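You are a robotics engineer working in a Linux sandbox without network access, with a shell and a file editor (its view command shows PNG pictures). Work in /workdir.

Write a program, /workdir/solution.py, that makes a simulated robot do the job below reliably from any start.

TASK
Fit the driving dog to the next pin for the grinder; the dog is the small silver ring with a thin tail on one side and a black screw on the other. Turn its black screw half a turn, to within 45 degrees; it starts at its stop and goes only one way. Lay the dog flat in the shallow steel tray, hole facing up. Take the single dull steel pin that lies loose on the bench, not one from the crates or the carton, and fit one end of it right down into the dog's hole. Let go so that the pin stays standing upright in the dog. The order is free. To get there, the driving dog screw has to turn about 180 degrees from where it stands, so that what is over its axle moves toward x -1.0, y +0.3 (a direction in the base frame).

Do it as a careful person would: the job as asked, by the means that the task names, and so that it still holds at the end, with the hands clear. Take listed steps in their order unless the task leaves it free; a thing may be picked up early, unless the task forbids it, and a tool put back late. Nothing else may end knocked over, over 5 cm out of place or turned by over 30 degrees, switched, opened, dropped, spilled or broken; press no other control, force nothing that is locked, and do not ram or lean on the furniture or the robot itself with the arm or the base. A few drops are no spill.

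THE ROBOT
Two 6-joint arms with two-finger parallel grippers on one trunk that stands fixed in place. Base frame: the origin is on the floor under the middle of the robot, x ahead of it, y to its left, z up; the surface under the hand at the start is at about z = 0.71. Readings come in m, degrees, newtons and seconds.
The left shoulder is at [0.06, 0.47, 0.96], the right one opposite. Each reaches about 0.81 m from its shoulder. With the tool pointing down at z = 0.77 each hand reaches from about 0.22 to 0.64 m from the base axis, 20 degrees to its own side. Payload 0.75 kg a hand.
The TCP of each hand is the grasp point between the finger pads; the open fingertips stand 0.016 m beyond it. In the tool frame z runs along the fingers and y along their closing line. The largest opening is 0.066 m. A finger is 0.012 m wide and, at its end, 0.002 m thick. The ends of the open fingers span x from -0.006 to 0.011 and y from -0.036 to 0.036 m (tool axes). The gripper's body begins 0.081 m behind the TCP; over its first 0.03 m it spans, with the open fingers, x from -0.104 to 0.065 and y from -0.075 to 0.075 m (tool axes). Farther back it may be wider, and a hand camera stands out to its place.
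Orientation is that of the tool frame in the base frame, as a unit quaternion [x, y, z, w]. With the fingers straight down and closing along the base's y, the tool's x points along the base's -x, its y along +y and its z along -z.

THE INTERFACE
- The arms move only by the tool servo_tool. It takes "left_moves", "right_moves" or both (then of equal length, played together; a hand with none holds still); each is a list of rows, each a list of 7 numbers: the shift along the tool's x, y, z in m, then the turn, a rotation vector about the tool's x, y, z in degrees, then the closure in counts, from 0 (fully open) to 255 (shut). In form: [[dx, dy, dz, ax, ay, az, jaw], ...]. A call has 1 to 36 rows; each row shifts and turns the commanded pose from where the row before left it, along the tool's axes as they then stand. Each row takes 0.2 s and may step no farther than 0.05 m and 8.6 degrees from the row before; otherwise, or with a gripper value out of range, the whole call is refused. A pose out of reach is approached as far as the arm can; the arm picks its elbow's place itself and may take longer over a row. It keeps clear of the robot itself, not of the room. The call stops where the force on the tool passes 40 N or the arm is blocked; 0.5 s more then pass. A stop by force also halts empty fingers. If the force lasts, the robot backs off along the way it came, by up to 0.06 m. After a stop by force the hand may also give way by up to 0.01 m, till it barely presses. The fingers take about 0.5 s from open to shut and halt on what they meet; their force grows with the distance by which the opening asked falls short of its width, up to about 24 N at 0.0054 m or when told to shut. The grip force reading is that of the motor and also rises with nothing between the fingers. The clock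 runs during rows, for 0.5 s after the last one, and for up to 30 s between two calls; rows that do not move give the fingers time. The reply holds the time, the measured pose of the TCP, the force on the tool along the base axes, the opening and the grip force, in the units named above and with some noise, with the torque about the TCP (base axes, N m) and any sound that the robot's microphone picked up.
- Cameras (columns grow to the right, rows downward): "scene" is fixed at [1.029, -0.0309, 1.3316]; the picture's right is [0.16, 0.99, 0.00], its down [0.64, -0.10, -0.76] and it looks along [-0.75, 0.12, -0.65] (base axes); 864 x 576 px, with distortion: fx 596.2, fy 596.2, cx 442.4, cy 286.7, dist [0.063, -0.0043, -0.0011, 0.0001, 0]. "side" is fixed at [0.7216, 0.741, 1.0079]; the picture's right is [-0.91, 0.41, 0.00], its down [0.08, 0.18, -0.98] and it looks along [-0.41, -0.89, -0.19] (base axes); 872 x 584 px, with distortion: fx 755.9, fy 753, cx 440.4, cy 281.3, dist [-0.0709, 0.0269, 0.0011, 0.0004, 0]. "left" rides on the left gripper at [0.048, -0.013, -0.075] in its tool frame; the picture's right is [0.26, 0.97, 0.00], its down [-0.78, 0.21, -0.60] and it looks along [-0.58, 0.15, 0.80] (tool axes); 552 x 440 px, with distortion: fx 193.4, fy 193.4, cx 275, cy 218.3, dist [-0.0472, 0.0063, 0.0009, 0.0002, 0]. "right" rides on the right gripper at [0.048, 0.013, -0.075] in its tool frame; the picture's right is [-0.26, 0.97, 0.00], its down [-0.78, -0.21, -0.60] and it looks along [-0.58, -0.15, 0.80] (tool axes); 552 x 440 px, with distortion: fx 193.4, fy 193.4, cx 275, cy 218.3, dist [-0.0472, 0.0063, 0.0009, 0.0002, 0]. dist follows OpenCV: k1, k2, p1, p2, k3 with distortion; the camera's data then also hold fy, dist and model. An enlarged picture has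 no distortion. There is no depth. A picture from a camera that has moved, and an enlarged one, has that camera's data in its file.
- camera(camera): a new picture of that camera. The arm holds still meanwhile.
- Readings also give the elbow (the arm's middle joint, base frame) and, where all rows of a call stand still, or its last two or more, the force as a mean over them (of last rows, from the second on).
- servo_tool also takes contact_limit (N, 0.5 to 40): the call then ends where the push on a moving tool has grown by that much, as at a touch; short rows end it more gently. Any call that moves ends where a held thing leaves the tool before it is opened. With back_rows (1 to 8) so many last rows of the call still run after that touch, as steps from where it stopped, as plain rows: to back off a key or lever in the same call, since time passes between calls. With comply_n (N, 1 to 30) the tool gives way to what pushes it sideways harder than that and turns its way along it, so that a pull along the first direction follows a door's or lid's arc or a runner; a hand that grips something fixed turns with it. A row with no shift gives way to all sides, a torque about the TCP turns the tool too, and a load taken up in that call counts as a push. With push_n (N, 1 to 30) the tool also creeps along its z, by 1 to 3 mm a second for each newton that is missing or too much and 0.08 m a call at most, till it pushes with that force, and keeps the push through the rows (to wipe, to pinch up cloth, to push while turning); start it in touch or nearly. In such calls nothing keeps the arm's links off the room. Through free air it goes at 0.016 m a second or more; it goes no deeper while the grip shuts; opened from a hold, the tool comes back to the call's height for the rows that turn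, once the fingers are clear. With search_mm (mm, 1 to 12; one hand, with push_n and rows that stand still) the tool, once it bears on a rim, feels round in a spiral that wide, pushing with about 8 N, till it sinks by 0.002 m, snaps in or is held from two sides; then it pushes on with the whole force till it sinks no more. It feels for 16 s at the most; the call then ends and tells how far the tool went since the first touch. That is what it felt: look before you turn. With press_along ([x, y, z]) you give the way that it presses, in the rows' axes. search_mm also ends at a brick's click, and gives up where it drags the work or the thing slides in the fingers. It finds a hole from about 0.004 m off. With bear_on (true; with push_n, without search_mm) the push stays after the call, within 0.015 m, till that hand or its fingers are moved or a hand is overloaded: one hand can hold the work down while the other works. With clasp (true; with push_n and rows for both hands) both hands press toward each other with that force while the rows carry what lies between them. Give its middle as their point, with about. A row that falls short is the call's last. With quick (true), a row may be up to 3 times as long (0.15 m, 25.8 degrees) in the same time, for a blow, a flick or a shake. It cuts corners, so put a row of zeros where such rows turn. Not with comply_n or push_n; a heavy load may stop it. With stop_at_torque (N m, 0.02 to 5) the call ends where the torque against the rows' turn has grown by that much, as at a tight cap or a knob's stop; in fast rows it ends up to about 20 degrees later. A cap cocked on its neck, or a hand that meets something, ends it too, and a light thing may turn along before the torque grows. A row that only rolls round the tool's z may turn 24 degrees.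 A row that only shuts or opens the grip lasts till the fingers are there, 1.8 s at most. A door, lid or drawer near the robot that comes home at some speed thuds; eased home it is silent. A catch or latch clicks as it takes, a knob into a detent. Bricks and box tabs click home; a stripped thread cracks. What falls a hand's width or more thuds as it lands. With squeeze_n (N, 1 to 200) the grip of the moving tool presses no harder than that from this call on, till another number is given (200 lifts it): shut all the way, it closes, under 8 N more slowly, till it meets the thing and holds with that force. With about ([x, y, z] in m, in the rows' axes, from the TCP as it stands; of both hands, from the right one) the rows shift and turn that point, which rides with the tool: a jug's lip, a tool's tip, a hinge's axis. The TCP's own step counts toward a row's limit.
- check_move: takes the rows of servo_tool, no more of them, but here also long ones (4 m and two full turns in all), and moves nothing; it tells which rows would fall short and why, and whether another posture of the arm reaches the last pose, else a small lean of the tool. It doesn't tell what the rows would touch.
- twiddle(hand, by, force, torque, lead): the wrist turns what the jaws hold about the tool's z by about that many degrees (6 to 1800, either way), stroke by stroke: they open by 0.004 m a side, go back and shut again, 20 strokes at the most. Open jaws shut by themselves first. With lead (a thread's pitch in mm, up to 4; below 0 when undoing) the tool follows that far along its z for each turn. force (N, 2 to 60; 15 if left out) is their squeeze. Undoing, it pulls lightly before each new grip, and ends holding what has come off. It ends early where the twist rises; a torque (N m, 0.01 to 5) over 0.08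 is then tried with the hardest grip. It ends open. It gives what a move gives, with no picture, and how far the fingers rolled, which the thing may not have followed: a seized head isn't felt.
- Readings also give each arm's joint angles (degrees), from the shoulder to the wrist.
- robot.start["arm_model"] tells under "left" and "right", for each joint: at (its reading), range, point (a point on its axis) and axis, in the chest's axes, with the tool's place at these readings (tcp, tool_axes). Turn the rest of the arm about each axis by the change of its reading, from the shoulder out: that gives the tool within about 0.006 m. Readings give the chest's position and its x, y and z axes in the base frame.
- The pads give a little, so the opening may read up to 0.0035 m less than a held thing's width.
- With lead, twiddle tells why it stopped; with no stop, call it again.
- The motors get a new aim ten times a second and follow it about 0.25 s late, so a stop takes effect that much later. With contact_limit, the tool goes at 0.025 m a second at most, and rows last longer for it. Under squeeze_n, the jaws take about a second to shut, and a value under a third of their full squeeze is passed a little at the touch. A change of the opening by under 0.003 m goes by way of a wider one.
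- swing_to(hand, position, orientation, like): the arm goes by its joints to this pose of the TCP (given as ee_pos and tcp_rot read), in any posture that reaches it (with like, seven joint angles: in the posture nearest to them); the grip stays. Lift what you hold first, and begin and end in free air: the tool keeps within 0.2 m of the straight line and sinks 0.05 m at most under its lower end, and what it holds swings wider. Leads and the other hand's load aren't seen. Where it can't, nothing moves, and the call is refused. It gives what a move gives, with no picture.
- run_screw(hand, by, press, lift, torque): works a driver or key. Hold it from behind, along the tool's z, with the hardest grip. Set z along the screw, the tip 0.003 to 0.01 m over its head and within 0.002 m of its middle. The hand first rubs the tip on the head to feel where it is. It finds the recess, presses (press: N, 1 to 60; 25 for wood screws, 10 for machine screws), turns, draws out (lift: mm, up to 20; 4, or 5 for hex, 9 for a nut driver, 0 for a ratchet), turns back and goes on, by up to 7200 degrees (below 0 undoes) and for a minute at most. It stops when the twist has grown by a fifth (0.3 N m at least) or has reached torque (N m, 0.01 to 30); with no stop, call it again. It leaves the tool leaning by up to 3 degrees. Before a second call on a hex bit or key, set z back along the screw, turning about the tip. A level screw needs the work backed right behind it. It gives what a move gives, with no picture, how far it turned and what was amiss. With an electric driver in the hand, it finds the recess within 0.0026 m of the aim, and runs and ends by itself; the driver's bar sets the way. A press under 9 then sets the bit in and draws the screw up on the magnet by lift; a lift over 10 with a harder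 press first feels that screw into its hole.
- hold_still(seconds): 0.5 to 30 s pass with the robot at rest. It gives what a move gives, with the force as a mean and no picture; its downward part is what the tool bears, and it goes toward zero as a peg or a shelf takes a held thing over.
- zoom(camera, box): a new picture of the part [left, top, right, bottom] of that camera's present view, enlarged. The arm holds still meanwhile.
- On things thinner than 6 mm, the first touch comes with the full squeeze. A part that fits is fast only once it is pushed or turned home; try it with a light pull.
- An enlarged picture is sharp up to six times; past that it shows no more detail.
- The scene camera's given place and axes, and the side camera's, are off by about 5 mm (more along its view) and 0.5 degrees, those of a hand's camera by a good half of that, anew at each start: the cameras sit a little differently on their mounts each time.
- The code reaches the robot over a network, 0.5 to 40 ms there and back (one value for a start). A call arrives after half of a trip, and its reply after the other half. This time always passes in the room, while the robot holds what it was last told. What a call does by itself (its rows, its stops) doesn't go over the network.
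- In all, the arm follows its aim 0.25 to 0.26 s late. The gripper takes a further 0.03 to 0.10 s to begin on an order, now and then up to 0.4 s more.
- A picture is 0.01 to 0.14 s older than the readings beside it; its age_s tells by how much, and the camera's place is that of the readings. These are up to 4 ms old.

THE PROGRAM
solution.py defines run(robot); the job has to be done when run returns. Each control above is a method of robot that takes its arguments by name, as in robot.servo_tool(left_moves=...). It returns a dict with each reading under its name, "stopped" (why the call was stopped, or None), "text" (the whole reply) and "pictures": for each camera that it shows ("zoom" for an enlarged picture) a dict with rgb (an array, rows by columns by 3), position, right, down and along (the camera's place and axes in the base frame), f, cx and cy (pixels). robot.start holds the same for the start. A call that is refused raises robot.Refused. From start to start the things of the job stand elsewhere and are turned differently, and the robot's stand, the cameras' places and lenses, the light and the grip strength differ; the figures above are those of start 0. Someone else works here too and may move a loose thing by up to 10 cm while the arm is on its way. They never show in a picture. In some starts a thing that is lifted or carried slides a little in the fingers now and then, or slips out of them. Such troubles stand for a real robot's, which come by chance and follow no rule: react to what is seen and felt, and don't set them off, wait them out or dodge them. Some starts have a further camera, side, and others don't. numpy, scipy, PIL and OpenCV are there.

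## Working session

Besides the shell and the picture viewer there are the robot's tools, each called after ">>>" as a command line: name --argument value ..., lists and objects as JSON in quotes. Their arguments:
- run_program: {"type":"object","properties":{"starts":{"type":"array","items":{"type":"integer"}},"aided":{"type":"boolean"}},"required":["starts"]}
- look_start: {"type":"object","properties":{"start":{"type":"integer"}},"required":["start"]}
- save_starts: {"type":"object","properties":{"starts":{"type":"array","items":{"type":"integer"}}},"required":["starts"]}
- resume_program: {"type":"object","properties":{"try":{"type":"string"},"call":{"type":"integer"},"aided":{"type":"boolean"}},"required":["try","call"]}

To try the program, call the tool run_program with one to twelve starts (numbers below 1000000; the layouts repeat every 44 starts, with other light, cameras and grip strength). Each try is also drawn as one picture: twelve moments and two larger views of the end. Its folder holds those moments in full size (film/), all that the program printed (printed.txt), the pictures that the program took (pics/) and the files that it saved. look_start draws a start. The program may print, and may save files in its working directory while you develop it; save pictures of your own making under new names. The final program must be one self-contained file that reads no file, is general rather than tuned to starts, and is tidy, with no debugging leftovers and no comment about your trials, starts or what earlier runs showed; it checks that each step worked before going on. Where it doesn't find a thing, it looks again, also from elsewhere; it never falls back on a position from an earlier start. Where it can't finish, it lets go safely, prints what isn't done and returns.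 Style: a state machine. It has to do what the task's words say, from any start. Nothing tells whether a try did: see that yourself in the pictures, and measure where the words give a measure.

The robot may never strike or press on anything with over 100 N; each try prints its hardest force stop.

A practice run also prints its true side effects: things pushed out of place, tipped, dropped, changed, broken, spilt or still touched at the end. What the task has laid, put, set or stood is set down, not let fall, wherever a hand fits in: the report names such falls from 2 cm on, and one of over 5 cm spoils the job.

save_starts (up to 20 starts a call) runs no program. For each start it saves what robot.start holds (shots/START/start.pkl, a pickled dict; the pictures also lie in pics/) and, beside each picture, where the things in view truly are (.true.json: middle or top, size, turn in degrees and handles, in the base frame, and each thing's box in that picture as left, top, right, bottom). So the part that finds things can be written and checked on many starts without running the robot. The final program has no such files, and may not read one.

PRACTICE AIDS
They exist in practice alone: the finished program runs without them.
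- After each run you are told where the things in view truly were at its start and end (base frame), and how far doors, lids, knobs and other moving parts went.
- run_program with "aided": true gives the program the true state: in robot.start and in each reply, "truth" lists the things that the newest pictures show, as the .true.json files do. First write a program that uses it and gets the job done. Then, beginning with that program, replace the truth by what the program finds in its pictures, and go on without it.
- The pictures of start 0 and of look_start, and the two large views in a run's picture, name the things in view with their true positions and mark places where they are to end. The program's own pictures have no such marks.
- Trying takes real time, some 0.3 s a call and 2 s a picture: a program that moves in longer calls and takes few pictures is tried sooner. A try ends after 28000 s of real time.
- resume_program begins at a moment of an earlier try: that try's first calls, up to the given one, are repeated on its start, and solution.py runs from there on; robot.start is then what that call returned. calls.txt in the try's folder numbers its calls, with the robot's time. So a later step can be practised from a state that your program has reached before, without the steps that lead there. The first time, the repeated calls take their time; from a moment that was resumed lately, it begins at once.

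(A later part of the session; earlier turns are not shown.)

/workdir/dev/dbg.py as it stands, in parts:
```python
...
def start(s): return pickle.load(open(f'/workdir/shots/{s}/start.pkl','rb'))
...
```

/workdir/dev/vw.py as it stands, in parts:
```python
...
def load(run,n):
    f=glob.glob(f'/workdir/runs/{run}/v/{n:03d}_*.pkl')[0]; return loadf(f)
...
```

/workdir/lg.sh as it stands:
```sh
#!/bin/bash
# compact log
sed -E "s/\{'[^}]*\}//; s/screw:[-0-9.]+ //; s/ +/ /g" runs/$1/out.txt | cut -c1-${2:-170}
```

>>> run_program --starts '[124,125,126,127,128,129,130,131,132,133,134,135]'

```text
start 124: the program ran to its end; ended at 370 s after 148 calls; force stops 0; side effects: none; picture: runs/052_start124/film.png
truly, at the start (base frame, m): driving dog screw middle [0.296, -0.016, 0.717], turned to 0.0 degrees (shut 0.0, open 450.0); driving dog middle [0.28, -0.059, 0.717], turned 71.0 degrees; steel tray top [0.56, 0.029, 0.713], turned -154.0 degrees; unground steel pin middle [0.428, -0.195, 0.716], turned 45.0 degrees; driving dog bore top [0.286, -0.043, 0.71], turned 51.0 degrees; steel tray middle [0.56, 0.029, 0.722], turned -154.0 degrees; supplies drawer middle [0.415, 0.35, 0.607], slid to 0.0 (shut 0.0, open 0.3); tool drawer middle [0.415, -0.15, 0.607], slid to 0.0 (shut 0.0, open 0.3); red reject bin middle [0.63, -0.44, 0.772], turned -90.0 degrees; rubber stamp middle [0.75, -0.07, 0.749], turned 90.0 degrees
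truly, at the end (base frame, m): driving dog screw middle [0.565, 0.012, 0.721], turned to 180.1 degrees (shut 0.0, open 450.0); driving dog middle [0.528, -0.014, 0.721], turned 35.0 degrees; steel tray top [0.56, 0.029, 0.713], turned -154.0 degrees; unground steel pin middle [0.542, -0.004, 0.789], turned -102.0 degrees; driving dog bore top [0.542, -0.004, 0.714], turned 15.0 degrees; red reject bin middle [0.63, -0.44, 0.772], turned -90.0 degrees; grey pin crate middle [0.668, 0.689, 0.858], turned 97.0 degrees
truly, parts that move: driving dog screw turns from 0 (shut) to 450 (open) degrees: 0 at the start, 0 to 180.1 on the way, 180.1 at the end; supplies drawer slides from 0 (shut) to 300 (open) mm: 0 at the start, 0 to 0 on the way, 0 at the end; tool drawer slides from 0 (shut) to 300 (open) mm: 0 at the start, 0 to 0 on the way, 0 at the end; screw tip slides from 0 (shut) to 1 (open) mm: 0.5 at the start, 0.5 to 0.5 on the way, 0.5 at the end; comparator plunger slides from 0 (shut) to 5 (open) mm: -0 at the start, -0 to -0 on the way, -0 at the end; comparator arm turns from 0 (shut) to 100 (open) degrees: 100 at the start, 100 to 100 on the way, 100 at the end
GRIP: the dog doesn't show where it was
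REACH: the right arm did not arrive
Done: the screw is turned by 180 degrees and the pin stands in the dog, in the tray.

start 125: the program ran to its end; ended at 320 s after 133 calls; force stops 0; side effects: none; picture: runs/052_start125/film.png
truly, at the start (base frame, m): driving dog screw middle [0.339, 0.108, 0.717], turned to 0.0 degrees (shut 0.0, open 450.0); driving dog middle [0.313, 0.072, 0.717], turned 55.0 degrees; steel tray top [0.581, -0.037, 0.713], turned 7.0 degrees; unground steel pin middle [0.327, -0.133, 0.716], turned -10.0 degrees; driving dog bore top [0.323, 0.085, 0.71], turned 35.0 degrees; steel tray middle [0.581, -0.037, 0.722], turned 7.0 degrees; tool drawer middle [0.415, -0.15, 0.607], slid to 0.0 (shut 0.0, open 0.3); supplies drawer middle [0.415, 0.35, 0.607], slid to 0.0 (shut 0.0, open 0.3); rubber stamp middle [0.75, -0.07, 0.749], turned 90.0 degrees; index card middle [0.74, -0.21, 0.711], turned -90.0 degrees; red reject bin middle [0.63, -0.44, 0.772], turned -90.0 degrees
truly, at the end (base frame, m): driving dog screw middle [0.583, -0.058, 0.721], turned to 180.3 degrees (shut 0.0, open 450.0); driving dog middle [0.539, -0.064, 0.721], turned 9.0 degrees; steel tray top [0.581, -0.037, 0.713], turned 7.0 degrees; unground steel pin middle [0.555, -0.062, 0.789], turned 107.0 degrees; driving dog bore top [0.555, -0.062, 0.714], turned -11.0 degrees; red reject bin middle [0.63, -0.44, 0.772], turned -90.0 degrees; grey pin crate middle [0.668, 0.689, 0.858], turned 97.0 degrees; ground steel pin middle [0.673, 0.697, 0.832], turned 7.0 degrees; ground steel pin middle [0.673, 0.691, 0.822], turned -173.0 degrees; ground steel pin middle [0.67, 0.709, 0.832], turned 7.0 degrees; ground steel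 pin middle [0.668, 0.721, 0.832], turned -173.0 degrees
truly, parts that move: driving dog screw turns from 0 (shut) to 450 (open) degrees: 0 at the start, 0 to 180.3 on the way, 180.3 at the end; tool drawer slides from 0 (shut) to 300 (open) mm: 0 at the start, 0 to 0 on the way, 0 at the end; supplies drawer slides from 0 (shut) to 300 (open) mm: 0 at the start, 0 to 0 on the way, 0 at the end; screw tip slides from 0 (shut) to 1 (open) mm: 0.5 at the start, 0.5 to 0.5 on the way, 0.5 at the end; comparator arm turns from 0 (shut) to 100 (open) degrees: 100 at the start, 100 to 100 on the way, 100 at the end
Done: the screw is turned by 180 degrees and the pin stands in the dog, in the tray.

start 126: the program ran to its end; ended at 365 s after 149 calls; force stops 0; side effects: none; picture: runs/052_start126/film.png
truly, at the start (base frame, m): driving dog screw middle [0.419, 0.073, 0.717], turned to 0.0 degrees (shut 0.0, open 450.0); driving dog middle [0.413, 0.029, 0.717], turned 82.0 degrees; steel tray top [0.59, 0.065, 0.713], turned 135.0 degrees; unground steel pin middle [0.404, -0.122, 0.716], turned -115.0 degrees; driving dog bore top [0.415, 0.045, 0.71], turned 62.0 degrees; steel tray middle [0.59, 0.065, 0.722], turned 135.0 degrees; supplies drawer middle [0.465, 0.35, 0.607], slid to 0.0 (shut 0.0, open 0.3); tool drawer middle [0.465, -0.15, 0.607], slid to 0.0 (shut 0.0, open 0.3)
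truly, at the end (base frame, m): driving dog screw middle [0.575, 0.036, 0.721], turned to 181.0 degrees (shut 0.0, open 450.0); driving dog middle [0.554, 0.076, 0.721], turned -62.0 degrees; steel tray top [0.59, 0.065, 0.713], turned 135.0 degrees; unground steel pin middle [0.562, 0.062, 0.789], turned 109.0 degrees; driving dog bore top [0.562, 0.061, 0.714], turned -82.0 degrees; red reject bin middle [0.68, -0.44, 0.772], turned -90.0 degrees; grey pin crate middle [0.718, 0.689, 0.858], turned 97.0 degrees
truly, parts that move: driving dog screw turns from 0 (shut) to 450 (open) degrees: 0 at the start, 0 to 181 on the way, 181 at the end; supplies drawer slides from 0 (shut) to 300 (open) mm: 0 at the start, 0 to 0 on the way, 0 at the end; tool drawer slides from 0 (shut) to 300 (open) mm: 0 at the start, 0 to 0 on the way, 0 at the end; comparator plunger slides from 0 (shut) to 5 (open) mm: -0 at the start, -0 to -0 on the way, -0 at the end; comparator arm turns from 0 (shut) to 100 (open) degrees: 100 at the start, 100 to 100 on the way, 100 at the end; screw tip slides from 0 (shut) to 1 (open) mm: 0.5 at the start, 0.5 to 0.5 on the way, 0.5 at the end
Done: the screw is turned by 180 degrees and the pin stands in the dog, in the tray.

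start 127: the program ran to its end; ended at 330 s after 129 calls; force stops 0; side effects: none; picture: runs/052_start127/film.png
truly, at the start (base frame, m): driving dog screw middle [0.494, -0.067, 0.717], turned to 0.0 degrees (shut 0.0, open 450.0); driving dog middle [0.47, -0.105, 0.717], turned 58.0 degrees; steel tray top [0.636, -0.066, 0.713], turned 160.0 degrees; unground steel pin middle [0.402, -0.272, 0.716], turned 72.0 degrees; driving dog bore top [0.479, -0.091, 0.71], turned 38.0 degrees; red reject bin middle [0.68, -0.49, 0.772], turned -90.0 degrees; steel tray middle [0.636, -0.066, 0.722], turned 160.0 degrees; supplies drawer middle [0.465, 0.3, 0.607], slid to 0.0 (shut 0.0, open 0.3); index card middle [0.79, -0.26, 0.711], turned -90.0 degrees; rubber stamp middle [0.8, -0.12, 0.749], turned 90.0 degrees
truly, at the end (base frame, m): driving dog screw middle [0.628, -0.038, 0.721], turned to 180.4 degrees (shut 0.0, open 450.0); driving dog middle [0.589, -0.059, 0.721], turned 29.0 degrees; steel tray top [0.636, -0.066, 0.713], turned 160.0 degrees; unground steel pin middle [0.603, -0.051, 0.789], turned -127.0 degrees; driving dog bore top [0.603, -0.051, 0.714], turned 9.0 degrees; red reject bin middle [0.68, -0.49, 0.772], turned -90.0 degrees; grey pin crate middle [0.718, 0.639, 0.858], turned 97.0 degrees
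truly, parts that move: driving dog screw turns from 0 (shut) to 450 (open) degrees: 0 at the start, 0 to 180.4 on the way, 180.4 at the end; supplies drawer slides from 0 (shut) to 300 (open) mm: 0 at the start, 0 to 0 on the way, 0 at the end; screw tip slides from 0 (shut) to 1 (open) mm: 0.5 at the start, 0.5 to 0.5 on the way, 0.5 at the end; comparator plunger slides from 0 (shut) to 5 (open) mm: -0 at the start, -0 to -0 on the way, -0 at the end; comparator arm turns from 0 (shut) to 100 (open) degrees: 100 at the start, 100 to 100 on the way, 100 at the end
Done: the screw is turned by 180 degrees and the pin stands in the dog, in the tray.

start 128: the program ran to its end; ended at 374 s after 152 calls; force stops 0; side effects: none; picture: runs/052_start128/film.png
truly, at the start (base frame, m): driving dog screw middle [0.273, -0.061, 0.717], turned to 0.0 degrees (shut 0.0, open 450.0); driving dog middle [0.23, -0.048, 0.717], turned -16.0 degrees; steel tray top [0.494, -0.067, 0.713], turned 6.0 degrees; unground steel pin middle [0.375, -0.222, 0.716], turned 180.0 degrees; driving dog bore top [0.246, -0.053, 0.71], turned -36.0 degrees; red reject bin middle [0.58, -0.44, 0.772], turned -90.0 degrees; steel tray middle [0.494, -0.067, 0.722], turned 6.0 degrees; rubber stamp middle [0.7, -0.07, 0.749], turned 90.0 degrees; index card middle [0.69, -0.21, 0.711], turned -90.0 degrees; ink pad middle [0.77, -0.37, 0.718], turned 180.0 degrees; comparator plunger middle [0.811, 0.13, 0.879], slid to -0.0 (shut 0.0, open 0.005)
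truly, at the end (base frame, m): driving dog screw middle [0.484, -0.082, 0.721], turned to 179.0 degrees (shut 0.0, open 450.0); driving dog middle [0.439, -0.084, 0.721], turned 3.0 degrees; steel tray top [0.494, -0.067, 0.713], turned 5.0 degrees; unground steel pin middle [0.455, -0.084, 0.789], turned -133.0 degrees; driving dog bore top [0.455, -0.083, 0.714], turned -17.0 degrees; red reject bin middle [0.58, -0.44, 0.772], turned -90.0 degrees; grey pin crate middle [0.618, 0.689, 0.858], turned 97.0 degrees; ground steel pin middle [0.623, 0.697, 0.832], turned 7.0 degrees; ground steel pin middle [0.623, 0.691, 0.822], turned -173.0 degrees; ground steel pin middle [0.621, 0.709, 0.832], turned 7.0 degrees; ground steel pin middle [0.618, 0.721, 0.832], turned -173.0 degrees; ground steel pin middle [0.618, 0.734, 0.832], turned -173.0 degrees; ground steel pin middle [0.614, 0.745, 0.832], turned -173.0 degrees; ground steel pin middle [0.613, 0.758, 0.832], turned -173.0 degrees; lower grey crate middle [0.618, 0.689, 0.761], turned 97.0 degrees
truly, parts that move: driving dog screw turns from 0 (shut) to 450 (open) degrees: 0 at the start, 0 to 179 on the way, 179 at the end; comparator plunger slides from 0 (shut) to 5 (open) mm: -0 at the start, -0 to -0 on the way, -0 at the end; tool drawer slides from 0 (shut) to 300 (open) mm: 0 at the start, 0 to 0 on the way, 0 at the end; screw tip slides from 0 (shut) to 1 (open) mm: 0.5 at the start, 0.5 to 0.5 on the way, 0.5 at the end
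Done: the screw is turned by 180 degrees and the pin stands in the dog, in the tray.

start 129: the program ran to its end; ended at 353 s after 145 calls; force stops 0; side effects: none; picture: runs/052_start129/film.png
truly, at the start (base frame, m): driving dog screw middle [0.463, 0.07, 0.717], turned to 0.0 degrees (shut 0.0, open 450.0); driving dog middle [0.448, 0.027, 0.717], turned 71.0 degrees; steel tray top [0.503, -0.184, 0.713], turned 36.0 degrees; unground steel pin middle [0.288, -0.19, 0.716], turned 62.0 degrees; driving dog bore top [0.453, 0.043, 0.71], turned 51.0 degrees; steel tray middle [0.503, -0.184, 0.722], turned 36.0 degrees; tool drawer middle [0.399, -0.188, 0.607], slid to 0.0 (shut 0.0, open 0.3)
truly, at the end (base frame, m): driving dog screw middle [0.465, -0.171, 0.721], turned to 180.6 degrees (shut 0.0, open 450.0); driving dog middle [0.473, -0.216, 0.721], turned 100.0 degrees; steel tray top [0.503, -0.184, 0.713], turned 36.0 degrees; unground steel pin middle [0.47, -0.199, 0.789], turned -103.0 degrees; driving dog bore top [0.47, -0.199, 0.714], turned 80.0 degrees; red reject bin middle [0.346, -0.545, 0.772], turned -135.0 degrees; index card middle [0.587, -0.46, 0.711], turned -135.0 degrees; rubber stamp middle [0.693, -0.368, 0.749], turned 45.0 degrees; steel tray middle [0.503, -0.184, 0.722], turned 36.0 degrees; ink pad middle [0.53, -0.629, 0.718], turned 135.0 degrees; paint brush middle [0.693, -0.523, 0.718], turned -137.0 degrees
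truly, parts that move: driving dog screw turns from 0 (shut) to 450 (open) degrees: 0 at the start, 0 to 180.6 on the way, 180.6 at the end; tool drawer slides from 0 (shut) to 300 (open) mm: 0 at the start, 0 to 0 on the way, 0 at the end; supplies drawer slides from 0 (shut) to 300 (open) mm: 0 at the start, 0 to 0 on the way, 0 at the end; screw tip slides from 0 (shut) to 1 (open) mm: 0.5 at the start, 0.5 to 0.5 on the way, 0.5 at the end
OFFER_SCREW: the right arm was stopped: stopped in row 18 (right hand): the held thing left the tool; the commanded pose is now the measured one
Done: the screw is turned by 180 degrees and the pin stands in the dog, in the tray.

start 130: the program ran to its end; ended at 315 s after 128 calls; force stops 0; side effects: none; picture: runs/052_start130/film.png
truly, at the start (base frame, m): driving dog screw middle [0.322, 0.03, 0.717], turned to 0.0 degrees (shut 0.0, open 450.0); driving dog middle [0.317, -0.015, 0.717], turned 85.0 degrees; steel tray top [0.562, -0.05, 0.713], turned -5.0 degrees; unground steel pin middle [0.32, -0.18, 0.716], turned 143.0 degrees; driving dog bore top [0.319, 0.001, 0.71], turned 65.0 degrees; steel tray middle [0.562, -0.05, 0.722], turned -5.0 degrees; red reject bin middle [0.63, -0.39, 0.772], turned -90.0 degrees; supplies drawer middle [0.415, 0.4, 0.607], slid to 0.0 (shut 0.0, open 0.3); rubber stamp middle [0.75, -0.02, 0.749], turned 90.0 degrees; index card middle [0.74, -0.16, 0.711], turned -90.0 degrees
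truly, at the end (base frame, m): driving dog screw middle [0.548, -0.03, 0.721], turned to 181.4 degrees (shut 0.0, open 450.0); driving dog middle [0.511, -0.056, 0.721], turned 35.0 degrees; steel tray top [0.562, -0.05, 0.713], turned -5.0 degrees; unground steel pin middle [0.525, -0.046, 0.789], turned -62.0 degrees; driving dog bore top [0.525, -0.046, 0.714], turned 15.0 degrees; red reject bin middle [0.63, -0.39, 0.772], turned -90.0 degrees
truly, parts that move: driving dog screw turns from 0 (shut) to 450 (open) degrees: 0 at the start, 0 to 181.4 on the way, 181.4 at the end; supplies drawer slides from 0 (shut) to 300 (open) mm: 0 at the start, 0 to 0 on the way, 0 at the end; screw tip slides from 0 (shut) to 1 (open) mm: 0.5 at the start, 0.5 to 0.5 on the way, 0.5 at the end; comparator arm turns from 0 (shut) to 100 (open) degrees: 100 at the start, 100 to 100 on the way, 100 at the end
Done: the screw is turned by 180 degrees and the pin stands in the dog, in the tray.

start 131: the program ran to its end; ended at 325 s after 127 calls; force stops 0; side effects: none; picture: runs/052_start131/film.png
truly, at the start (base frame, m): driving dog screw middle [0.407, 0.121, 0.717], turned to 0.0 degrees (shut 0.0, open 450.0); driving dog middle [0.396, 0.077, 0.717], turned 76.0 degrees; steel tray top [0.552, 0.067, 0.713], turned 15.0 degrees; unground steel pin middle [0.294, -0.099, 0.716], turned 124.0 degrees; driving dog bore top [0.4, 0.093, 0.71], turned 56.0 degrees; steel tray middle [0.552, 0.067, 0.722], turned 15.0 degrees; tool drawer middle [0.415, -0.15, 0.607], slid to 0.0 (shut 0.0, open 0.3); supplies drawer middle [0.415, 0.35, 0.607], slid to 0.0 (shut 0.0, open 0.3)
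truly, at the end (base frame, m): driving dog screw middle [0.546, 0.035, 0.721], turned to 180.5 degrees (shut 0.0, open 450.0); driving dog middle [0.506, 0.055, 0.721], turned -26.0 degrees; steel tray top [0.552, 0.067, 0.713], turned 15.0 degrees; unground steel pin middle [0.521, 0.048, 0.789], turned 68.0 degrees; driving dog bore top [0.521, 0.048, 0.714], turned -46.0 degrees; red reject bin middle [0.63, -0.44, 0.772], turned -90.0 degrees; grey pin crate middle [0.668, 0.689, 0.858], turned 97.0 degrees
truly, parts that move: driving dog screw turns from 0 (shut) to 450 (open) degrees: 0 at the start, 0 to 180.5 on the way, 180.5 at the end; tool drawer slides from 0 (shut) to 300 (open) mm: 0 at the start, 0 to 0 on the way, 0 at the end; supplies drawer slides from 0 (shut) to 300 (open) mm: 0 at the start, 0 to 0 on the way, 0 at the end; screw tip slides from 0 (shut) to 1 (open) mm: 0.5 at the start, 0.5 to 0.5 on the way, 0.5 at the end; comparator plunger slides from 0 (shut) to 5 (open) mm: -0 at the start, -0 to -0 on the way, -0 at the end; comparator arm turns from 0 (shut) to 100 (open) degrees: 100 at the start, 100 to 100 on the way, 100 at the end
Done: the screw is turned by 180 degrees and the pin stands in the dog, in the tray.

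start 132: the program ran to its end; ended at 408 s after 165 calls; force stops 0; side effects: none; picture: runs/052_start132/film.png
truly, at the start (base frame, m): driving dog screw middle [0.35, 0.061, 0.717], turned to 0.0 degrees (shut 0.0, open 450.0); driving dog middle [0.337, 0.018, 0.717], turned 73.0 degrees; steel tray top [0.58, 0.113, 0.713], turned -35.0 degrees; unground steel pin middle [0.289, -0.187, 0.716], turned -151.0 degrees; driving dog bore top [0.342, 0.034, 0.71], turned 53.0 degrees; steel tray middle [0.58, 0.113, 0.722], turned -35.0 degrees; supplies drawer middle [0.415, 0.35, 0.607], slid to 0.0 (shut 0.0, open 0.3); tool drawer middle [0.415, -0.15, 0.607], slid to 0.0 (shut 0.0, open 0.3)
truly, at the end (base frame, m): driving dog screw middle [0.549, 0.079, 0.721], turned to 180.3 degrees (shut 0.0, open 450.0); driving dog middle [0.527, 0.119, 0.721], turned -60.0 degrees; steel tray top [0.58, 0.113, 0.713], turned -35.0 degrees; unground steel pin middle [0.535, 0.104, 0.789], turned 42.0 degrees; driving dog bore top [0.535, 0.104, 0.714], turned -80.0 degrees; red reject bin middle [0.63, -0.44, 0.772], turned -90.0 degrees; grey pin crate middle [0.668, 0.689, 0.858], turned 97.0 degrees
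truly, parts that move: driving dog screw turns from 0 (shut) to 450 (open) degrees: 0 at the start, 0 to 180.3 on the way, 180.3 at the end; supplies drawer slides from 0 (shut) to 300 (open) mm: 0 at the start, 0 to 0 on the way, 0 at the end; tool drawer slides from 0 (shut) to 300 (open) mm: 0 at the start, 0 to 0 on the way, 0 at the end; screw tip slides from 0 (shut) to 1 (open) mm: 0.5 at the start, 0.5 to 0.5 on the way, 0.5 at the end; comparator plunger slides from 0 (shut) to 5 (open) mm: -0 at the start, -0 to -0 on the way, -0 at the end; comparator arm turns from 0 (shut) to 100 (open) degrees: 100 at the start, 100 to 100 on the way, 100 at the end
SEAT: the pin has not gone down the hole
Done: the screw is turned by 180 degrees and the pin stands in the dog, in the tray.

start 133: the program ran to its end; ended at 332 s after 133 calls; force stops 0; side effects: none; picture: runs/052_start133/film.png
truly, at the start (base frame, m): driving dog screw middle [0.475, -0.082, 0.717], turned to 0.0 degrees (shut 0.0, open 450.0); driving dog middle [0.483, -0.126, 0.717], turned 100.0 degrees; steel tray top [0.622, -0.31, 0.713], turned -39.0 degrees; unground steel pin middle [0.382, -0.31, 0.716], turned -135.0 degrees; driving dog bore top [0.48, -0.11, 0.71], turned 80.0 degrees; red reject bin middle [0.417, -0.615, 0.772], turned -135.0 degrees; steel tray middle [0.622, -0.31, 0.722], turned -39.0 degrees; tool drawer middle [0.47, -0.259, 0.607], slid to 0.0 (shut 0.0, open 0.3); index card middle [0.658, -0.53, 0.711], turned -135.0 degrees
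truly, at the end (base frame, m): driving dog screw middle [0.648, -0.325, 0.721], turned to 180.8 degrees (shut 0.0, open 450.0); driving dog middle [0.612, -0.298, 0.721], turned -37.0 degrees; steel tray top [0.622, -0.31, 0.713], turned -39.0 degrees; unground steel pin middle [0.625, -0.308, 0.789], turned -31.0 degrees; driving dog bore top [0.625, -0.308, 0.714], turned -57.0 degrees; red reject bin middle [0.417, -0.615, 0.772], turned -135.0 degrees; steel tray middle [0.622, -0.31, 0.722], turned -39.0 degrees; index card middle [0.658, -0.53, 0.711], turned -135.0 degrees; rubber stamp middle [0.764, -0.438, 0.749], turned 45.0 degrees
truly, parts that move: driving dog screw turns from 0 (shut) to 450 (open) degrees: 0 at the start, 0 to 180.8 on the way, 180.8 at the end; tool drawer slides from 0 (shut) to 300 (open) mm: 0 at the start, 0 to 0 on the way, 0 at the end; supplies drawer slides from 0 (shut) to 300 (open) mm: 0 at the start, 0 to 0 on the way, 0 at the end; screw tip slides from 0 (shut) to 1 (open) mm: 0.5 at the start, 0.5 to 0.5 on the way, 0.5 at the end; comparator arm turns from 0 (shut) to 100 (open) degrees: 100 at the start, 100 to 100 on the way, 100 at the end
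Done: the screw is turned by 180 degrees and the pin stands in the dog, in the tray.

start 134: the program ran to its end; ended at 427 s after 174 calls; force stops 0; side effects: none; picture: runs/052_start134/film.png
truly, at the start (base frame, m): driving dog screw middle [0.375, 0.103, 0.717], turned to 0.0 degrees (shut 0.0, open 450.0); driving dog middle [0.406, 0.136, 0.717], turned -134.0 degrees; steel tray top [0.631, 0.21, 0.713], turned -139.0 degrees; unground steel pin middle [0.485, -0.083, 0.716], turned 18.0 degrees; driving dog bore top [0.395, 0.124, 0.71], turned -154.0 degrees; steel tray middle [0.631, 0.21, 0.722], turned -139.0 degrees; tool drawer middle [0.515, -0.05, 0.607], slid to 0.0 (shut 0.0, open 0.3); supplies drawer middle [0.515, 0.45, 0.607], slid to 0.0 (shut 0.0, open 0.3)
truly, at the end (base frame, m): driving dog screw middle [0.659, 0.212, 0.721], turned to 181.9 degrees (shut 0.0, open 450.0); driving dog middle [0.615, 0.203, 0.721], turned 11.0 degrees; steel tray top [0.631, 0.21, 0.713], turned -139.0 degrees; unground steel pin middle [0.631, 0.206, 0.789], turned -92.0 degrees; driving dog bore top [0.631, 0.206, 0.714], turned -9.0 degrees; red reject bin middle [0.73, -0.34, 0.772], turned -90.0 degrees; steel tray middle [0.631, 0.21, 0.722], turned -139.0 degrees
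truly, parts that move: driving dog screw turns from 0 (shut) to 450 (open) degrees: 0 at the start, 0 to 181.9 on the way, 181.9 at the end; tool drawer slides from 0 (shut) to 300 (open) mm: 0 at the start, 0 to 0 on the way, 0 at the end; supplies drawer slides from 0 (shut) to 300 (open) mm: 0 at the start, 0 to 0 on the way, 0 at the end; screw tip slides from 0 (shut) to 1 (open) mm: 0.5 at the start, 0.5 to 0.5 on the way, 0.5 at the end; comparator arm turns from 0 (shut) to 100 (open) degrees: 100 at the start, 100 to 100 on the way, 100 at the end
OFFER_SCREW: the left arm was stopped: stopped in row 8 (left hand): the held thing left the tool; the commanded pose is now the measured one
Done: the screw is turned by 180 degrees and the pin stands in the dog, in the tray.

start 135: the program ran to its end; ended at 390 s after 153 calls; force stops 0; side effects: none; picture: runs/052_start135/film.png
truly, at the start (base frame, m): driving dog screw middle [0.369, 0.038, 0.717], turned to 0.0 degrees (shut 0.0, open 450.0); driving dog middle [0.398, 0.072, 0.717], turned -132.0 degrees; steel tray top [0.6, 0.252, 0.713], turned -152.0 degrees; unground steel pin middle [0.603, -0.071, 0.716], turned 170.0 degrees; driving dog bore top [0.387, 0.059, 0.71], turned -152.0 degrees; steel tray middle [0.6, 0.252, 0.722], turned -152.0 degrees; comparator plunger middle [0.729, 0.559, 0.879], slid to -0.0 (shut 0.0, open 0.005); rubber stamp middle [0.792, 0.339, 0.749], turned 135.0 degrees; supplies drawer middle [0.259, 0.399, 0.607], slid to 0.0 (shut 0.0, open 0.3); comparator arm middle [0.771, 0.601, 0.867], turned to 100.0 degrees (shut 0.0, open 100.0); tool drawer middle [0.612, 0.046, 0.607], slid to 0.0 (shut 0.0, open 0.3)
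truly, at the end (base frame, m): driving dog screw middle [0.606, 0.262, 0.721], turned to 180.8 degrees (shut 0.0, open 450.0); driving dog middle [0.563, 0.248, 0.721], turned 17.0 degrees; steel tray top [0.6, 0.252, 0.713], turned -152.0 degrees; unground steel pin middle [0.579, 0.253, 0.789], turned -19.0 degrees; driving dog bore top [0.579, 0.253, 0.714], turned -3.0 degrees; comparator plunger middle [0.729, 0.559, 0.879], slid to -0.0 (shut 0.0, open 0.005); steel tray middle [0.6, 0.252, 0.722], turned -152.0 degrees; comparator arm middle [0.771, 0.601, 0.867], turned to 100.0 degrees (shut 0.0, open 100.0)
truly, parts that move: driving dog screw turns from 0 (shut) to 450 (open) degrees: 0 at the start, 0 to 180.9 on the way, 180.8 at the end; comparator plunger slides from 0 (shut) to 5 (open) mm: -0 at the start, -0 to -0 on the way, -0 at the end; supplies drawer slides from 0 (shut) to 300 (open) mm: 0 at the start, 0 to 0 on the way, 0 at the end; comparator arm turns from 0 (shut) to 100 (open) degrees: 100 at the start, 100 to 100 on the way, 100 at the end; tool drawer slides from 0 (shut) to 300 (open) mm: 0 at the start, 0 to 0 on the way, 0 at the end; screw tip slides from 0 (shut) to 1 (open) mm: 0.5 at the start, 0.5 to 0.5 on the way, 0.5 at the end
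Done: the screw is turned by 180 degrees and the pin stands in the dog, in the tray.
```

```bash
cd /workdir; grep -l BUG runs/052_*/out.txt; ./lg.sh 052_start124 190 | grep -B8 -A16 "did not arrive"; echo; ./lg.sh 052_start132 170 | sed -n '/== AIM_PIN/,$p' | grep -E "==|rub|hover|gauge|travel|SETB" | head -70
```

```text
 put [ 0.81 0.78 0.33 0.11 -0.29 0.01]
 put [ 2.13 2.65 0.48 0.42 -0.35 -0.11]
 [24] right dog q=0.67 seen=0.98 off [-1.6 -0.4 1.1 0.1 0.2 -0. ]
 sight right dog [ 1.6 0.41 -1.05 -0.15 -0.18 0.03] 0.3
== CHOOSE c=85 t=204 [0.0659, 0.0659] 
== REACH c=85 t=204 [0.0659, 0.0659] 
 pick right pin True 9.2 [37.08 54.65 54.16 0.42 93.9 -3.4 ] [-0.37 0. -0.93] [-2.31 0. 10.52]
 travel right [37.08 54.65 54.16 0.42 93.9 -3.4 ] miss [ 9.8 -11.13 24.62 -145.02 -113.09 168.1 ]
SETBACK REACH the right arm did not arrive 
== RECOVER c=88 t=216 [0.0659, 0.0659] 
== SURVEY c=88 t=216 [0.0659, 0.0659] 
== CHOOSE c=88 t=216 [0.0659, 0.0659] 
== REACH c=88 t=216 [0.0659, 0.0659] 
 pick right pin True 9.2 [ 33.09 21.88 117.76 15.87 20.02 160.84] [ 0.37 -0. -0.93] [ 2.31 0. 10.52]
 travel right [ 33.09 21.88 117.76 15.87 20.02 160.84] miss [-0.07 0.06 0.14 -0.06 0.19 0.06]
 [25] right pin q=0.70 seen=1.00 off [-0.9 -0.5 -0.4 0.1 -0.1 0. ]
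 sight right pin [ 0.87 0.5 0.42 -0.1 0.1 -0.01] 0.1
== GRIP c=92 t=228 [0.0659, 0.0659] 
 [26] right pin q=0.54 seen=1.00 off [ 0.2 -0.1 -0.7 0.1 -0.1 -0.1]
 sight right pin [-0.22 0.1 0.72 -0.06 0.06 0.12] 0.2
 at [0.64 0.33 0.43 0.08 0.02 0.17]
 [27] right pin q=0.74 seen=0.89 off [-0.4 0.5 -0.5 0.3 -0.3 -0.4]
== CHOOSE c=101 t=243 [0.0659, 0.0112] 
== AIM_PIN c=101 t=243 [0.0659, 0.0112] 
 travel right [ 51.92 54.67 62.62 -64.24 36.72 88.81] miss [-0. -0.12 0.13 -0.05 0.42 -0.11]

== AIM_PIN c=82 t=198 [0.0656, 0.0112] 
 travel right [ 46.92 58.96 66.85 -17.38 -24.26 26.94] miss [-0.15 0.17 -0.21 -0.61 0.17 0.46]
 travel left [ 35.8 16.51 104.88 2.18 42.96 -2.64] miss [ 0.05 0.06 0.11 -0.1 0.01 0.04]
== LINE_UP c=90 t=212 [0.0656, 0.0112] 
 gauge [-7.96 0.32 26.91] shift [-7.71 -0.73 -0.41] res [-0.01 -0.13 -0.04 0.14] lean [0.46 1.37] [-0.01 0.02]
 gauge [-1.99 2.91 13.43] shift [-0.72 0.13 -0.03] res [-0.02 -0.2 -0.05 0.17] lean [0.41 0.11] [0.01 0.01]
== ENTER c=99 t=233 [0.0656, 0.0112] 
 hover (-4.1 0.5 3.7|14 -0) 
 rub -2.5 0 14 (-2.9 -0.3 0.1|14 0) 
 rub -1.5 0 14 (-1.0 -0.9 -1.3|14 0) 
 rub -0.5 0 14 (0.3 1.4 -0.2|14 -0) 
 rub 0.5 0 14 (0.8 -0.7 -2.1|14 0) 
 rub -0.5 1 14 (1.0 0.7 -2.3|14 -0) 
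 rub -0.5 -1 14 (-0.1 -2.1 -4.9|14 0) 
== SEAT c=110 t=265 [0.0656, 0.0112] 
 rub 0 0 11 (2.0 1.9 -2.2|11 -0) 
 rub 0 0 8 (1.3 -0.4 -2.5|8 0) 
 rub 0 0 5 (1.5 0.1 -3.3|5 0) 
 rub 0 0 3 (1.9 -0.0 -3.9|3 -0) 
 rub 0 0 1 (0.6 -0.1 -4.3|1 0) 
 rub 0 0 0 (0.1 0.0 -4.4|0 0) 
 rub 0 0 -1.5 (1.4 -0.9 -6.5|-2 0) 
 rub 0 0 0 (2.0 0.3 -7.2|-0 0) 
 rub 0 0 1.5 (2.1 0.9 -7.0|2 0) 
 rub 0 0 0 (2.3 0.5 -7.4|-0 0) 
SETBACK SEAT the pin has not gone down the hole 
== RECOVER c=120 t=296 [0.0656, 0.0112] 
== SURVEY c=121 t=298 [0.0656, 0.0112] 
== CHOOSE c=121 t=298 [0.0656, 0.0112] 
== AIM_PIN c=121 t=298 [0.0656, 0.0112] 
 travel left [10. 5. 85. 0. 85. 0.] miss [-0.35 0.3 -0.21 0.12 0.14 -0.2 ]
 travel right [ 46.95 58.47 68.65 -15.53 -26.36 25.16] miss [-0.14 -0.35 0.55 -0.07 -0.34 0.24]
 travel left [ 35.81 16.46 104.89 2.12 42.92 -2.64] miss [ 0.09 0.13 -0.33 -0.12 0.06 -0.06]
== LINE_UP c=131 t=312 [0.0656, 0.0112] 
 gauge [-9.21 -1.62 24.81] shift [-8.12 -0.54 -1.85] res [-0.01 -0.1 -0.03 0.09] lean [0.09 1.03] [-0.02 0.01]
 gauge [-3.71 2.36 11.96] shift [-0.94 0.25 -0.13] res [-0.03 -0.4 -0.08 0.28] lean [ 0.24 -0.02] [-0.01 -0.01]
== ENTER c=137 t=329 [0.0656, 0.0112] 
 hover (-1.6 0.2 1.5|14 0) 
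 rub -2.5 0 14 (-1.1 -0.7 -2.1|14 0) 
 rub -1.5 0 14 (-1.3 0.1 -1.6|14 0) 
 rub -0.5 0 14 (0.1 0.8 -2.0|14 -0) 
 rub 0.5 0 14 (0.3 -0.8 -2.1|14 0) 
 rub -0.5 1 14 (-0.5 0.7 -4.7|14 0) 
== SEAT c=147 t=357 [0.0656, 0.0112] 
 rub 0 0 11 (-0.2 -1.2 -7.3|11 0) 
 rub 0 0 8 (-0.1 0.3 -7.2|8 0) 
 rub 0 0 5 (0.1 -2.0 -11.0|5 1) 
 rub 0 0 3 (1.0 -1.5 -13.2|3 0) 
 rub 0 0 1 (0.1 -1.2 -13.6|1 0) 
 rub 0 0 0 (-0.3 0.3 -14.1|-0 0) 
 gauge [ -1.63 -0.93 136.73] shift [-1.75 -1.59 0.86] res [-0.04 -0.28 -0.08 0.37] lean [-0.53 -0.57] [0. 0.02]
== RELEASE c=155 t=376 [0.0656, 0.0112] 
== INSPECT c=158 t=386 [0.0656, 0.066] 
 gauge [ 0.29 0.14 137.19] shift [0.29 0.14 1.19] res [-0.21 -0.12 -0.21 -0.36 -0.5 1.06] lean [0.16 0.02] [-0.06 -0.04 -0.04]
== FINISH c=161 t=386 [0.0656, 0.066] 
 travel left [10. 5. 85. 0. 85. 0.] miss [ 0.09 -0.44 0.4 -0.01 -0.03 -0.1 ]
 travel right [10. 5. 85. 0. 85. 0.] miss [ 0.07 -0.17 0.26 0.19 -0.04 0. ]
```

```bash
cd /workdir/dev; cat kin.py; cat geo.py; tail -n +120 devtools.py
```

```text
from geo import *
import math

# --------------------------------------------------------------------------- kinematics


class Chain:
    """Waist, shoulder, elbow and a three-axis wrist. The bias is what the joints truly add to their readings."""

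    TOOL = np.array([[0., 0, 1], [0, 1, 0], [-1, 0, 0]])
    MOVING = [0, 1, 3, 4, 5, 6]

    def __init__(self, model, chest):
        point = np.array(model["point"]) + chest
        upper = point[3] - point[1]
        self.shoulder = point[1]
        self.upper = np.linalg.norm(upper)
        self.crook = angle(upper, EZ) * np.sign(np.cross(EZ, upper) @ model["axis"][1]) - model["at"][1]
        self.fore = np.linalg.norm(point[5] - point[3])
        self.hand = np.linalg.norm(np.array(model["tcp"]) + chest - point[5])
        mirror = np.sign(model["axis"][0][2])
        self.sign = np.array([mirror, 1, 1, mirror, 1, mirror])
        self.low, self.high = np.array(model["range"])[self.MOVING].T
        self.bias = np.zeros(6)

    def frames(self, joints):
        """The tool's pose, and each joint's place and axis."""
        q = (joints + self.bias) * self.sign + (0, self.crook - 90, -self.crook, 0, 0, 0)
        R, place, places, axes = np.eye(3), self.shoulder, [], []
        links = (0, self.upper, self.fore, 0, 0, self.hand)
        for value, axis, link in zip(np.radians(q), (EZ, EY, EY, EX, EY, EX), links):
            places.append(place)
            axes.append(R @ axis)
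            R = R @ cv2.Rodrigues(value * axis)[0]
            place = place + link * R[:, 0]
        return pose(place, R @ self.TOOL), np.array(places), np.array(axes) * self.sign[:, None]

    def forward(self, joints):
        return self.frames(joints)[0]

    def jacobian(self, joints, point=None):
        """Millimetres and degrees of a point on the tool for a degree of each joint."""
        T, places, axes = self.frames(joints)
        levers = (T[:3, 3] if point is None else point) - places
        return np.vstack([1000 * np.radians(np.cross(axes, levers).T), axes.T])

    def inverse(self, T):
        """Both wrist postures for each tool pose, whatever the joints' ranges; too far a pose gets a straight elbow."""
        x, y, z = np.moveaxis(T[..., :3, 3] - self.hand * T[..., :3, 2] - self.shoulder, -1, 0)
        span = np.sqrt(x * x + y * y + z * z)
        cosine = np.clip((span ** 2 - self.upper ** 2 - self.fore ** 2) / (2 * self.upper * self.fore), -1, 1)
        waist, bend = np.arctan2(y, x), np.arccos(cosine)
        lean = np.arccos(z / span) - np.arctan2(self.fore * np.sin(bend), self.upper + self.fore * cosine)
        cw, sw, cf, sf = np.cos(waist), np.sin(waist), np.cos(lean + bend), np.sin(lean + bend)
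        forearm = np.array([[cw * sf, sw * sf, cf], [-sw, cw, 0 * cw], [-cw * cf, -sw * cf, sf]])
        W = np.einsum("ij...,...jk->ik...", forearm, T[..., :3, :3] @ self.TOOL.T)
        wrist = [np.arctan2(W[1, 0], -W[2, 0]), np.arccos(np.clip(W[0, 0], -1, 1)), np.arctan2(W[0, 1], W[0, 2])]
        q = np.degrees(np.stack([waist, lean, bend] + wrist, -1)) + (0, -self.crook, self.crook, 0, 0, 0)
        flipped = q * (1, 1, 1, 1, -1, 1) + (0, 0, 0, 180, 0, 180)
        return wrap(np.stack([q, flipped], -2) * self.sign - self.bias)

    def room(self, joints):
        """Degrees left to the nearest end of a range; a nearly straight elbow and a folded wrist count as ends."""
        ends = np.minimum(joints - self.low, self.high - joints).min(axis=-1)
        return np.min([ends, (joints[..., 2] - self.crook - 8) / 3, 102 - abs(joints[..., 4])], axis=0)

    def follow(self, T, joints):
        """The joints near the given ones that come closest to a pose."""
        q = joints.copy()
        for _ in range(12):
            miss, J = offset(self.forward(q), T), self.jacobian(q)
            step = np.linalg.solve(J.T @ J + 0.002 * np.eye(6), J.T @ miss + 0.002 * (joints - q))
            q = q + step * min(1, 12 / max(abs(step).max(), 1e-9))
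            if abs(step).max() < 0.005:
                break
        return q

    def carry(self, place, joints):
        """The joints that bring the tool toward a place while the wrist stays as it is."""
        q = joints.copy()
        for _ in range(6):
            miss, J = 1000 * (place - self.forward(q)[:3, 3]), self.jacobian(q)[:3, :3]
            step = np.linalg.solve(J.T @ J + 0.3 * np.eye(3), J.T @ miss)
            q[:3] += step * min(1, 20 / max(abs(step).max(), 1e-9))
            q[2] = max(q[2], min(joints[2], self.crook + 20))
            if abs(step).max() < 0.2:
                break
        return q
import numpy as np
import cv2
from scipy.spatial.transform import Rotation

# --------------------------------------------------------------------------- geometry

EX, EY, EZ = np.eye(3)


def unit(v):
    v = np.asarray(v, float)
    return v / np.maximum(np.linalg.norm(v, axis=-1, keepdims=True), 1e-12)


def pose(position=(0, 0, 0), axes=None):
    T = np.eye(4)
    T[:3, 3] = position
    if axes is not None:
        T[:3, :3] = axes
    return T


def turn(degrees, about=(0, 0, 0)):
    """The turn by a rotation vector, in degrees, about a point."""
    R = cv2.Rodrigues(np.radians(np.asarray(degrees, float)))[0]
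    return pose(about - R @ about, R)


def inv(T):
    return pose(-T[:3, :3].T @ T[:3, 3], T[:3, :3].T)


def apply(T, points):
    return np.asarray(points) @ T[:3, :3].T + T[:3, 3]


def apply_each(poses, points):
    return points @ np.swapaxes(poses[..., :3, :3], -1, -2) + poses[..., None, :3, 3]


def rotvec(T):
    return Rotation.from_matrix(T[:3, :3]).as_rotvec(degrees=True)


def gap(A, B):
    """Distance (m) and angle (degrees) between two poses."""
    return np.linalg.norm(A[:3, 3] - B[:3, 3]), np.linalg.norm(rotvec(inv(A) @ B))


def offset(A, B):
    """The shift (mm) and the turn (degrees) from A to B, along the base axes."""
    return np.r_[1000 * (B[:3, 3] - A[:3, 3]), rotvec(B @ inv(A))]


def blend(A, B, s):
    T = A @ turn(s * rotvec(inv(A) @ B))
    T[:3, 3] = A[:3, 3] + s * (B[:3, 3] - A[:3, 3])
    return T


def angle(a, b):
    return np.degrees(np.arccos(np.clip(unit(a) @ unit(b), -1, 1)))


def swing(a, b, about=(0, 0, 0)):
    """The shortest turn that takes direction a to direction b."""
    return turn(unit(np.cross(a, b)) * angle(a, b), about)


def flat(x, y, z, yaw):
    return pose((x, y, z)) @ turn(yaw * EZ)


def heading(v):
    return np.degrees(np.arctan2(v[1], v[0]))


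def raised(T, height):
    return pose(height * EZ) @ T


def backed(T, distance):
    return T @ pose(-distance * EZ)


def wrap(degrees):
    return (degrees + 180) % 360 - 180
    _moves.append(dict(side=arm.side, began=began, goal=stations[-1], n=len(stations), way=ways[-1], aim=aims[-1], got=arm.joints.copy(), free=free,
                       load=arm.load and arm.load.name, trim=arm.trim.copy(), lead=arm.lead.copy(), slack=arm.aim_for(stations[-1]), call=_dev["calls"]))
    _pickle.dump(_moves, open("moves.pkl", "wb"))


def where(job):
    arm = job.holder
    rel = inv(job.mouth) @ arm.held
    t = truth_text(arm.reply.get("truth"))
    return "(%.1f %.1f %.1f|%.0f %.0f)" % (*1000 * apply(rel, PIN.HALF * EX), *np.degrees(-rel[:2, 0])), t[t.find("dog:"):][:32], t[-5:]


def _blame(trouble):
    import traceback
    return "BUG " + traceback.format_exc() if isinstance(trouble, (LookupError, ValueError)) else ""
```

```bash
cd /workdir; python3 - <<'E'
import pickle,numpy as np,glob
np.set_printoptions(precision=1,suppress=True,linewidth=200)
rows=[]
for f in sorted(glob.glob('runs/04[5-9]_*/moves.pkl')+glob.glob('runs/05*_*/moves.pkl')):
    for m in pickle.load(open(f,'rb')):
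        if m['began'][4]*m['goal'][4]<0:
            rows.append((abs(m['got']-m['goal']).max(),f.split('/')[1],m['side'],m['began'],m['goal'],m['n'],m['call']))
print(len(rows))
for r in sorted(rows,key=lambda r:-r[0])[:6]: print(*r)
print()
for r in sorted(rows,key=lambda r:abs(r[3][4]))[:12]: print(*r)
E
sed -n 84,92p runs/052_start124/calls.txt | cut -c1-300; ls runs/052_start124
```

```text
348
1.1458639259548278 052_start133 right [29.2 39.8 95.2 -3.1 72.5 -9.1] [  3.3  37.6  99.3 -70.9 -30.4  69.6] 24 91
1.049044385317444 051_start113 right [ 28.2  53.   61.4  33.   57.4 -96.9] [ 57.2  32.8 110.   95.8 -20.4 -69.5] 19 25
0.9144711402196108 046_start27 right [ 44.1  42.1  90.4 -24.4  67.  -45.9] [ 20.3  35.2 106.6 -62.3 -32.1  54.8] 23 93
0.853325279248196 051_start119 right [ 54.6  50.4  69.9  -8.9  79.3 -18.7] [ 34.7  42.1  99.1 -21.1 -29.3  30.9] 25 99
0.82492629257084 046_start38 right [ 46.8  51.7  66.3  -4.6  77.1 -15.5] [ 42.9  59.8  67.4 -17.8 -22.7  29.9] 23 115
0.8086276197490534 045_start20 left [ 43.9  48.3 102.1 -66.2 -46.6  29.4] [ 40.8  58.   56.3   6.1  37.6 -15.6] 21 78

0.33528194300824765 046_start34 right [  48.9   32.7  116.8  117.6   15.8 -137. ] [  36.6   57.    62.8  150.1  -24.3 -139.9] 16 82
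0.23248162433856123 046_start31 right [ 44.3  31.5 113.7  60.9  17.5  91.6] [  25.8   45.2   83.7 -100.6  -42.1   84.3] 33 110
0.18705330207031068 052_start124 right [  46.9   43.3   78.9 -144.7  -19.1  164.7] [ 33.1  21.9 117.8  15.9  20.  160.8] 33 91
0.3283806752804139 052_start126 left [  29.7   39.5   92.2 -123.5  -20.6  102.9] [10.  5. 85.  0. 85.  0.] 27 94
0.4393464214610887 045_start26 right [55.8 38.3 89.7  0.8 21.5 -1.8] [ 48.6  30.1 114.7 -85.6 -17.9  63. ] 21 17
0.15335082249528398 052_start125 right [ 56.4  47.1  99.7 -28.5 -22.2  19.2] [ 44.6  56.5  56.7 -14.8  52.9  46.1] 19 60
0.2509763671023819 049_start95 right [ 60.4  40.5  93.2 -39.6  23.   42.9] [ 39.7  47.5  98.2 -72.9 -35.8  29.6] 16 24
0.4055814493214793 048_start89 left [ 46.5  51.5  80.4 -50.  -24.5 -49.4] [10.  5. 85.  0. 85.  0.] 25 57
0.29997119211449075 048_start93 right [ 56.8  37.5  99.1  46.9  26.4 -78.8] [ 55.1  38.6 114.9 -36.2 -32.1  12.5] 22 22
0.4961728902532485 048_start98 right [ 46.2  34.5 107.2 127.9 -26.9  95.5] [ 53.6  55.3  57.  -48.   44.6  64.7] 36 83
0.37342723866268557 045_start17 left [  56.2   45.5   95.8  115.    27.6 -135.7] [  55.2   50.7   70.   157.   -37.2 -129. ] 17 58
0.21557717215551975 049_start97 left [  41.    33.7   95.1 -158.1  -27.7  102.8] [10.  5. 85.  0. 85.  0.] 33 155
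84 203.9 s servo_tool
85 204.0 s zoom
86 209.9 s swing_to
87 214.1 s servo_tool
88 215.9 s servo_tool
89 216.7 s swing_to
90 224.5 s servo_tool
91 228.0 s servo_tool
92 228.0 s zoom
calls.txt
ck
film
film.png
moves.pkl
out.txt
pics
printed.txt
sights.pkl
solution.py
v
```

```bash
cd /workdir; python3 - <<'E'
import pickle,numpy as np,glob,re
np.set_printoptions(precision=1,suppress=True,linewidth=200)
for m in pickle.load(open('runs/052_start124/moves.pkl','rb')):
    if 70<=m['call']<=91: print(m['call'],m['side'],m['began'],m['goal'],m['got'],m['n'])
s=pickle.load(open('shots/0/start.pkl','rb')); print(s['arm_model']['right']['range'],s['arm_model']['left']['range'])
d=[]
for f in sorted(glob.glob('runs/04[3-9]_*/calls.txt')+glob.glob('runs/05*_*/calls.txt')):
    L=[l.split() for l in open(f) if re.match(r'\d+ [\d.]+ s',l)]
    for a,b in zip(L,L[1:]):
        if b[3]=='swing_to': d.append((float(b[1])-float(a[1]),f,b[0]))
print(len(d)); 
for x in sorted(d)[::-1][:8]: print(x)
E
grep -n "like" dev/*.py | grep -v "sol" | head
```

```text
71 left [ 44.3  42.2 107.  -64.6 -50.2 -58.9] [10.  5. 85.  0. 85.  0.] [10.   5.3 84.9 -0.  85.2 -0.2] 29
74 right [  33.    39.9  115.2  107.7   45.6 -147.9] [  46.8   54.    63.3  165.5  -34.3 -144.2] [  46.9   53.7   63.9  165.1  -34.2 -143.9] 20
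76 right [  46.9   53.7   63.9  165.1  -34.2 -143.9] [  46.8   55.1   63.2  165.   -33.4 -143.6] [  46.9   54.8   63.7  165.1  -33.2 -143.6] 2
78 right [  46.9   54.8   63.7  165.1  -33.2 -143.6] [  46.8   57.5   62.5  164.3  -32.  -142.6] [  46.9   57.6   62.4  164.4  -31.9 -142.9] 3
80 right [  46.9   57.6   62.4  164.4  -31.9 -142.9] [  46.8   58.8   62.7  163.2  -30.1 -141.6] [  46.9   58.6   62.7  162.9  -30.1 -141.3] 2
81 right [  46.9   58.6   62.7  162.9  -30.1 -141.3] [  46.8   59.2   62.5  163.1  -29.9 -141.4] [  46.9   59.    62.   163.1  -30.1 -141.3] 2
83 right [  46.9   59.    62.   162.8  -30.  -141. ] [  48.5   44.    77.5  161.3  -30.1 -138.2] [  48.5   43.7   77.4  161.5  -30.1 -138.3] 8
88 right [ 48.5  43.7  77.5 -18.5  30.   41.6] [37.1 54.6 54.2  0.4 93.9 -3.4] [  46.9   43.5   78.8 -144.6  -19.2  164.7] 17
91 right [  46.9   43.3   78.9 -144.7  -19.1  164.7] [ 33.1  21.9 117.8  15.9  20.  160.8] [ 33.   21.9 117.9  15.8  20.2 160.9] 33
[[-175.0, 175.0], [-104.0, 70.0], [0.0, 0.0], [2.0, 178.0], [-175.0, 175.0], [-105.0, 126.0], [-175.0, 175.0]] [[-175.0, 175.0], [-104.0, 70.0], [0.0, 0.0], [2.0, 178.0], [-175.0, 175.0], [-105.0, 126.0], [-175.0, 175.0]]
1258
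(6.099999999999994, 'runs/045_start24/calls.txt', '126')
(6.099999999999966, 'runs/045_start12/calls.txt', '191')
(5.900000000000006, 'runs/052_start124/calls.txt', '86')
(5.400000000000006, 'runs/051_start121/calls.txt', '67')
(5.100000000000023, 'runs/052_start134/calls.txt', '83')
(4.900000000000006, 'runs/048_start96/calls.txt', '67')
(4.800000000000011, 'runs/051_start121/calls.txt', '80')
(4.799999999999983, 'runs/051_start118/calls.txt', '70')
dev/dbg.py:26:    while len(ims)%cols: ims.append(np.zeros_like(ims[0]))
dev/vision.py:96:        """Where edges cross each normal within reach, and how surely; soft ones, like shadows, count little."""
dev/vision.py:201:    """The likeliest separate places of a thing lying on the bench, with their scores."""
```

```bash
cd /workdir; python3 - <<'E'
import pickle,numpy as np,glob,re
np.set_printoptions(precision=1,suppress=True,linewidth=200)
for f in sorted(glob.glob('runs/04[3-9]_*/moves.pkl')+glob.glob('runs/05*_*/moves.pkl')):
    last={}
    for m in pickle.load(open(f,'rb')):
        p=last.get(m['side'])
        if p is not None and abs(p-m['began']).max()>60: print(f,m['call'],p,m['began'],m['goal'],m['got'],m['load'])
        last[m['side']]=m['got']
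E
grep -ln "like=" runs/*/solution.py dev/*.py dev/old/* | head; ls runs/052_start124/ck | tr '\n' ' '
```

```text
runs/052_start124/moves.pkl 88 [  48.5   43.7   77.4  161.5  -30.1 -138.3] [ 48.5  43.7  77.5 -18.5  30.   41.6] [37.1 54.6 54.2  0.4 93.9 -3.4] [  46.9   43.5   78.8 -144.6  -19.2  164.7] None
0000_PREPARE.pkl 0002_SURVEY.pkl 0008_CHOOSE.pkl 0008_REACH.pkl 0013_GRIP.pkl 0013_REACH.pkl 0016_GRIP.pkl 0019_RECOVER.pkl 0022_SURVEY.pkl 0024_CHOOSE.pkl 0024_REACH.pkl 0027_GRIP.pkl 0038_CHOOSE.pkl 0038_OFFER_SCREW.pkl 0041_TURN_SCREW.pkl 0068_CHOOSE.pkl 0068_LAY_DOG.pkl 0085_CHOOSE.pkl 0085_REACH.pkl 0088_CHOOSE.pkl 0088_REACH.pkl 0088_RECOVER.pkl 0088_SURVEY.pkl 0092_GRIP.pkl 0101_AIM_PIN.pkl 0101_CHOOSE.pkl 0110_LINE_UP.pkl 0121_ENTER.pkl 0129_SEAT.pkl 0138_RELEASE.pkl 0141_INSPECT.pkl 0144_FINISH.pkl 
```

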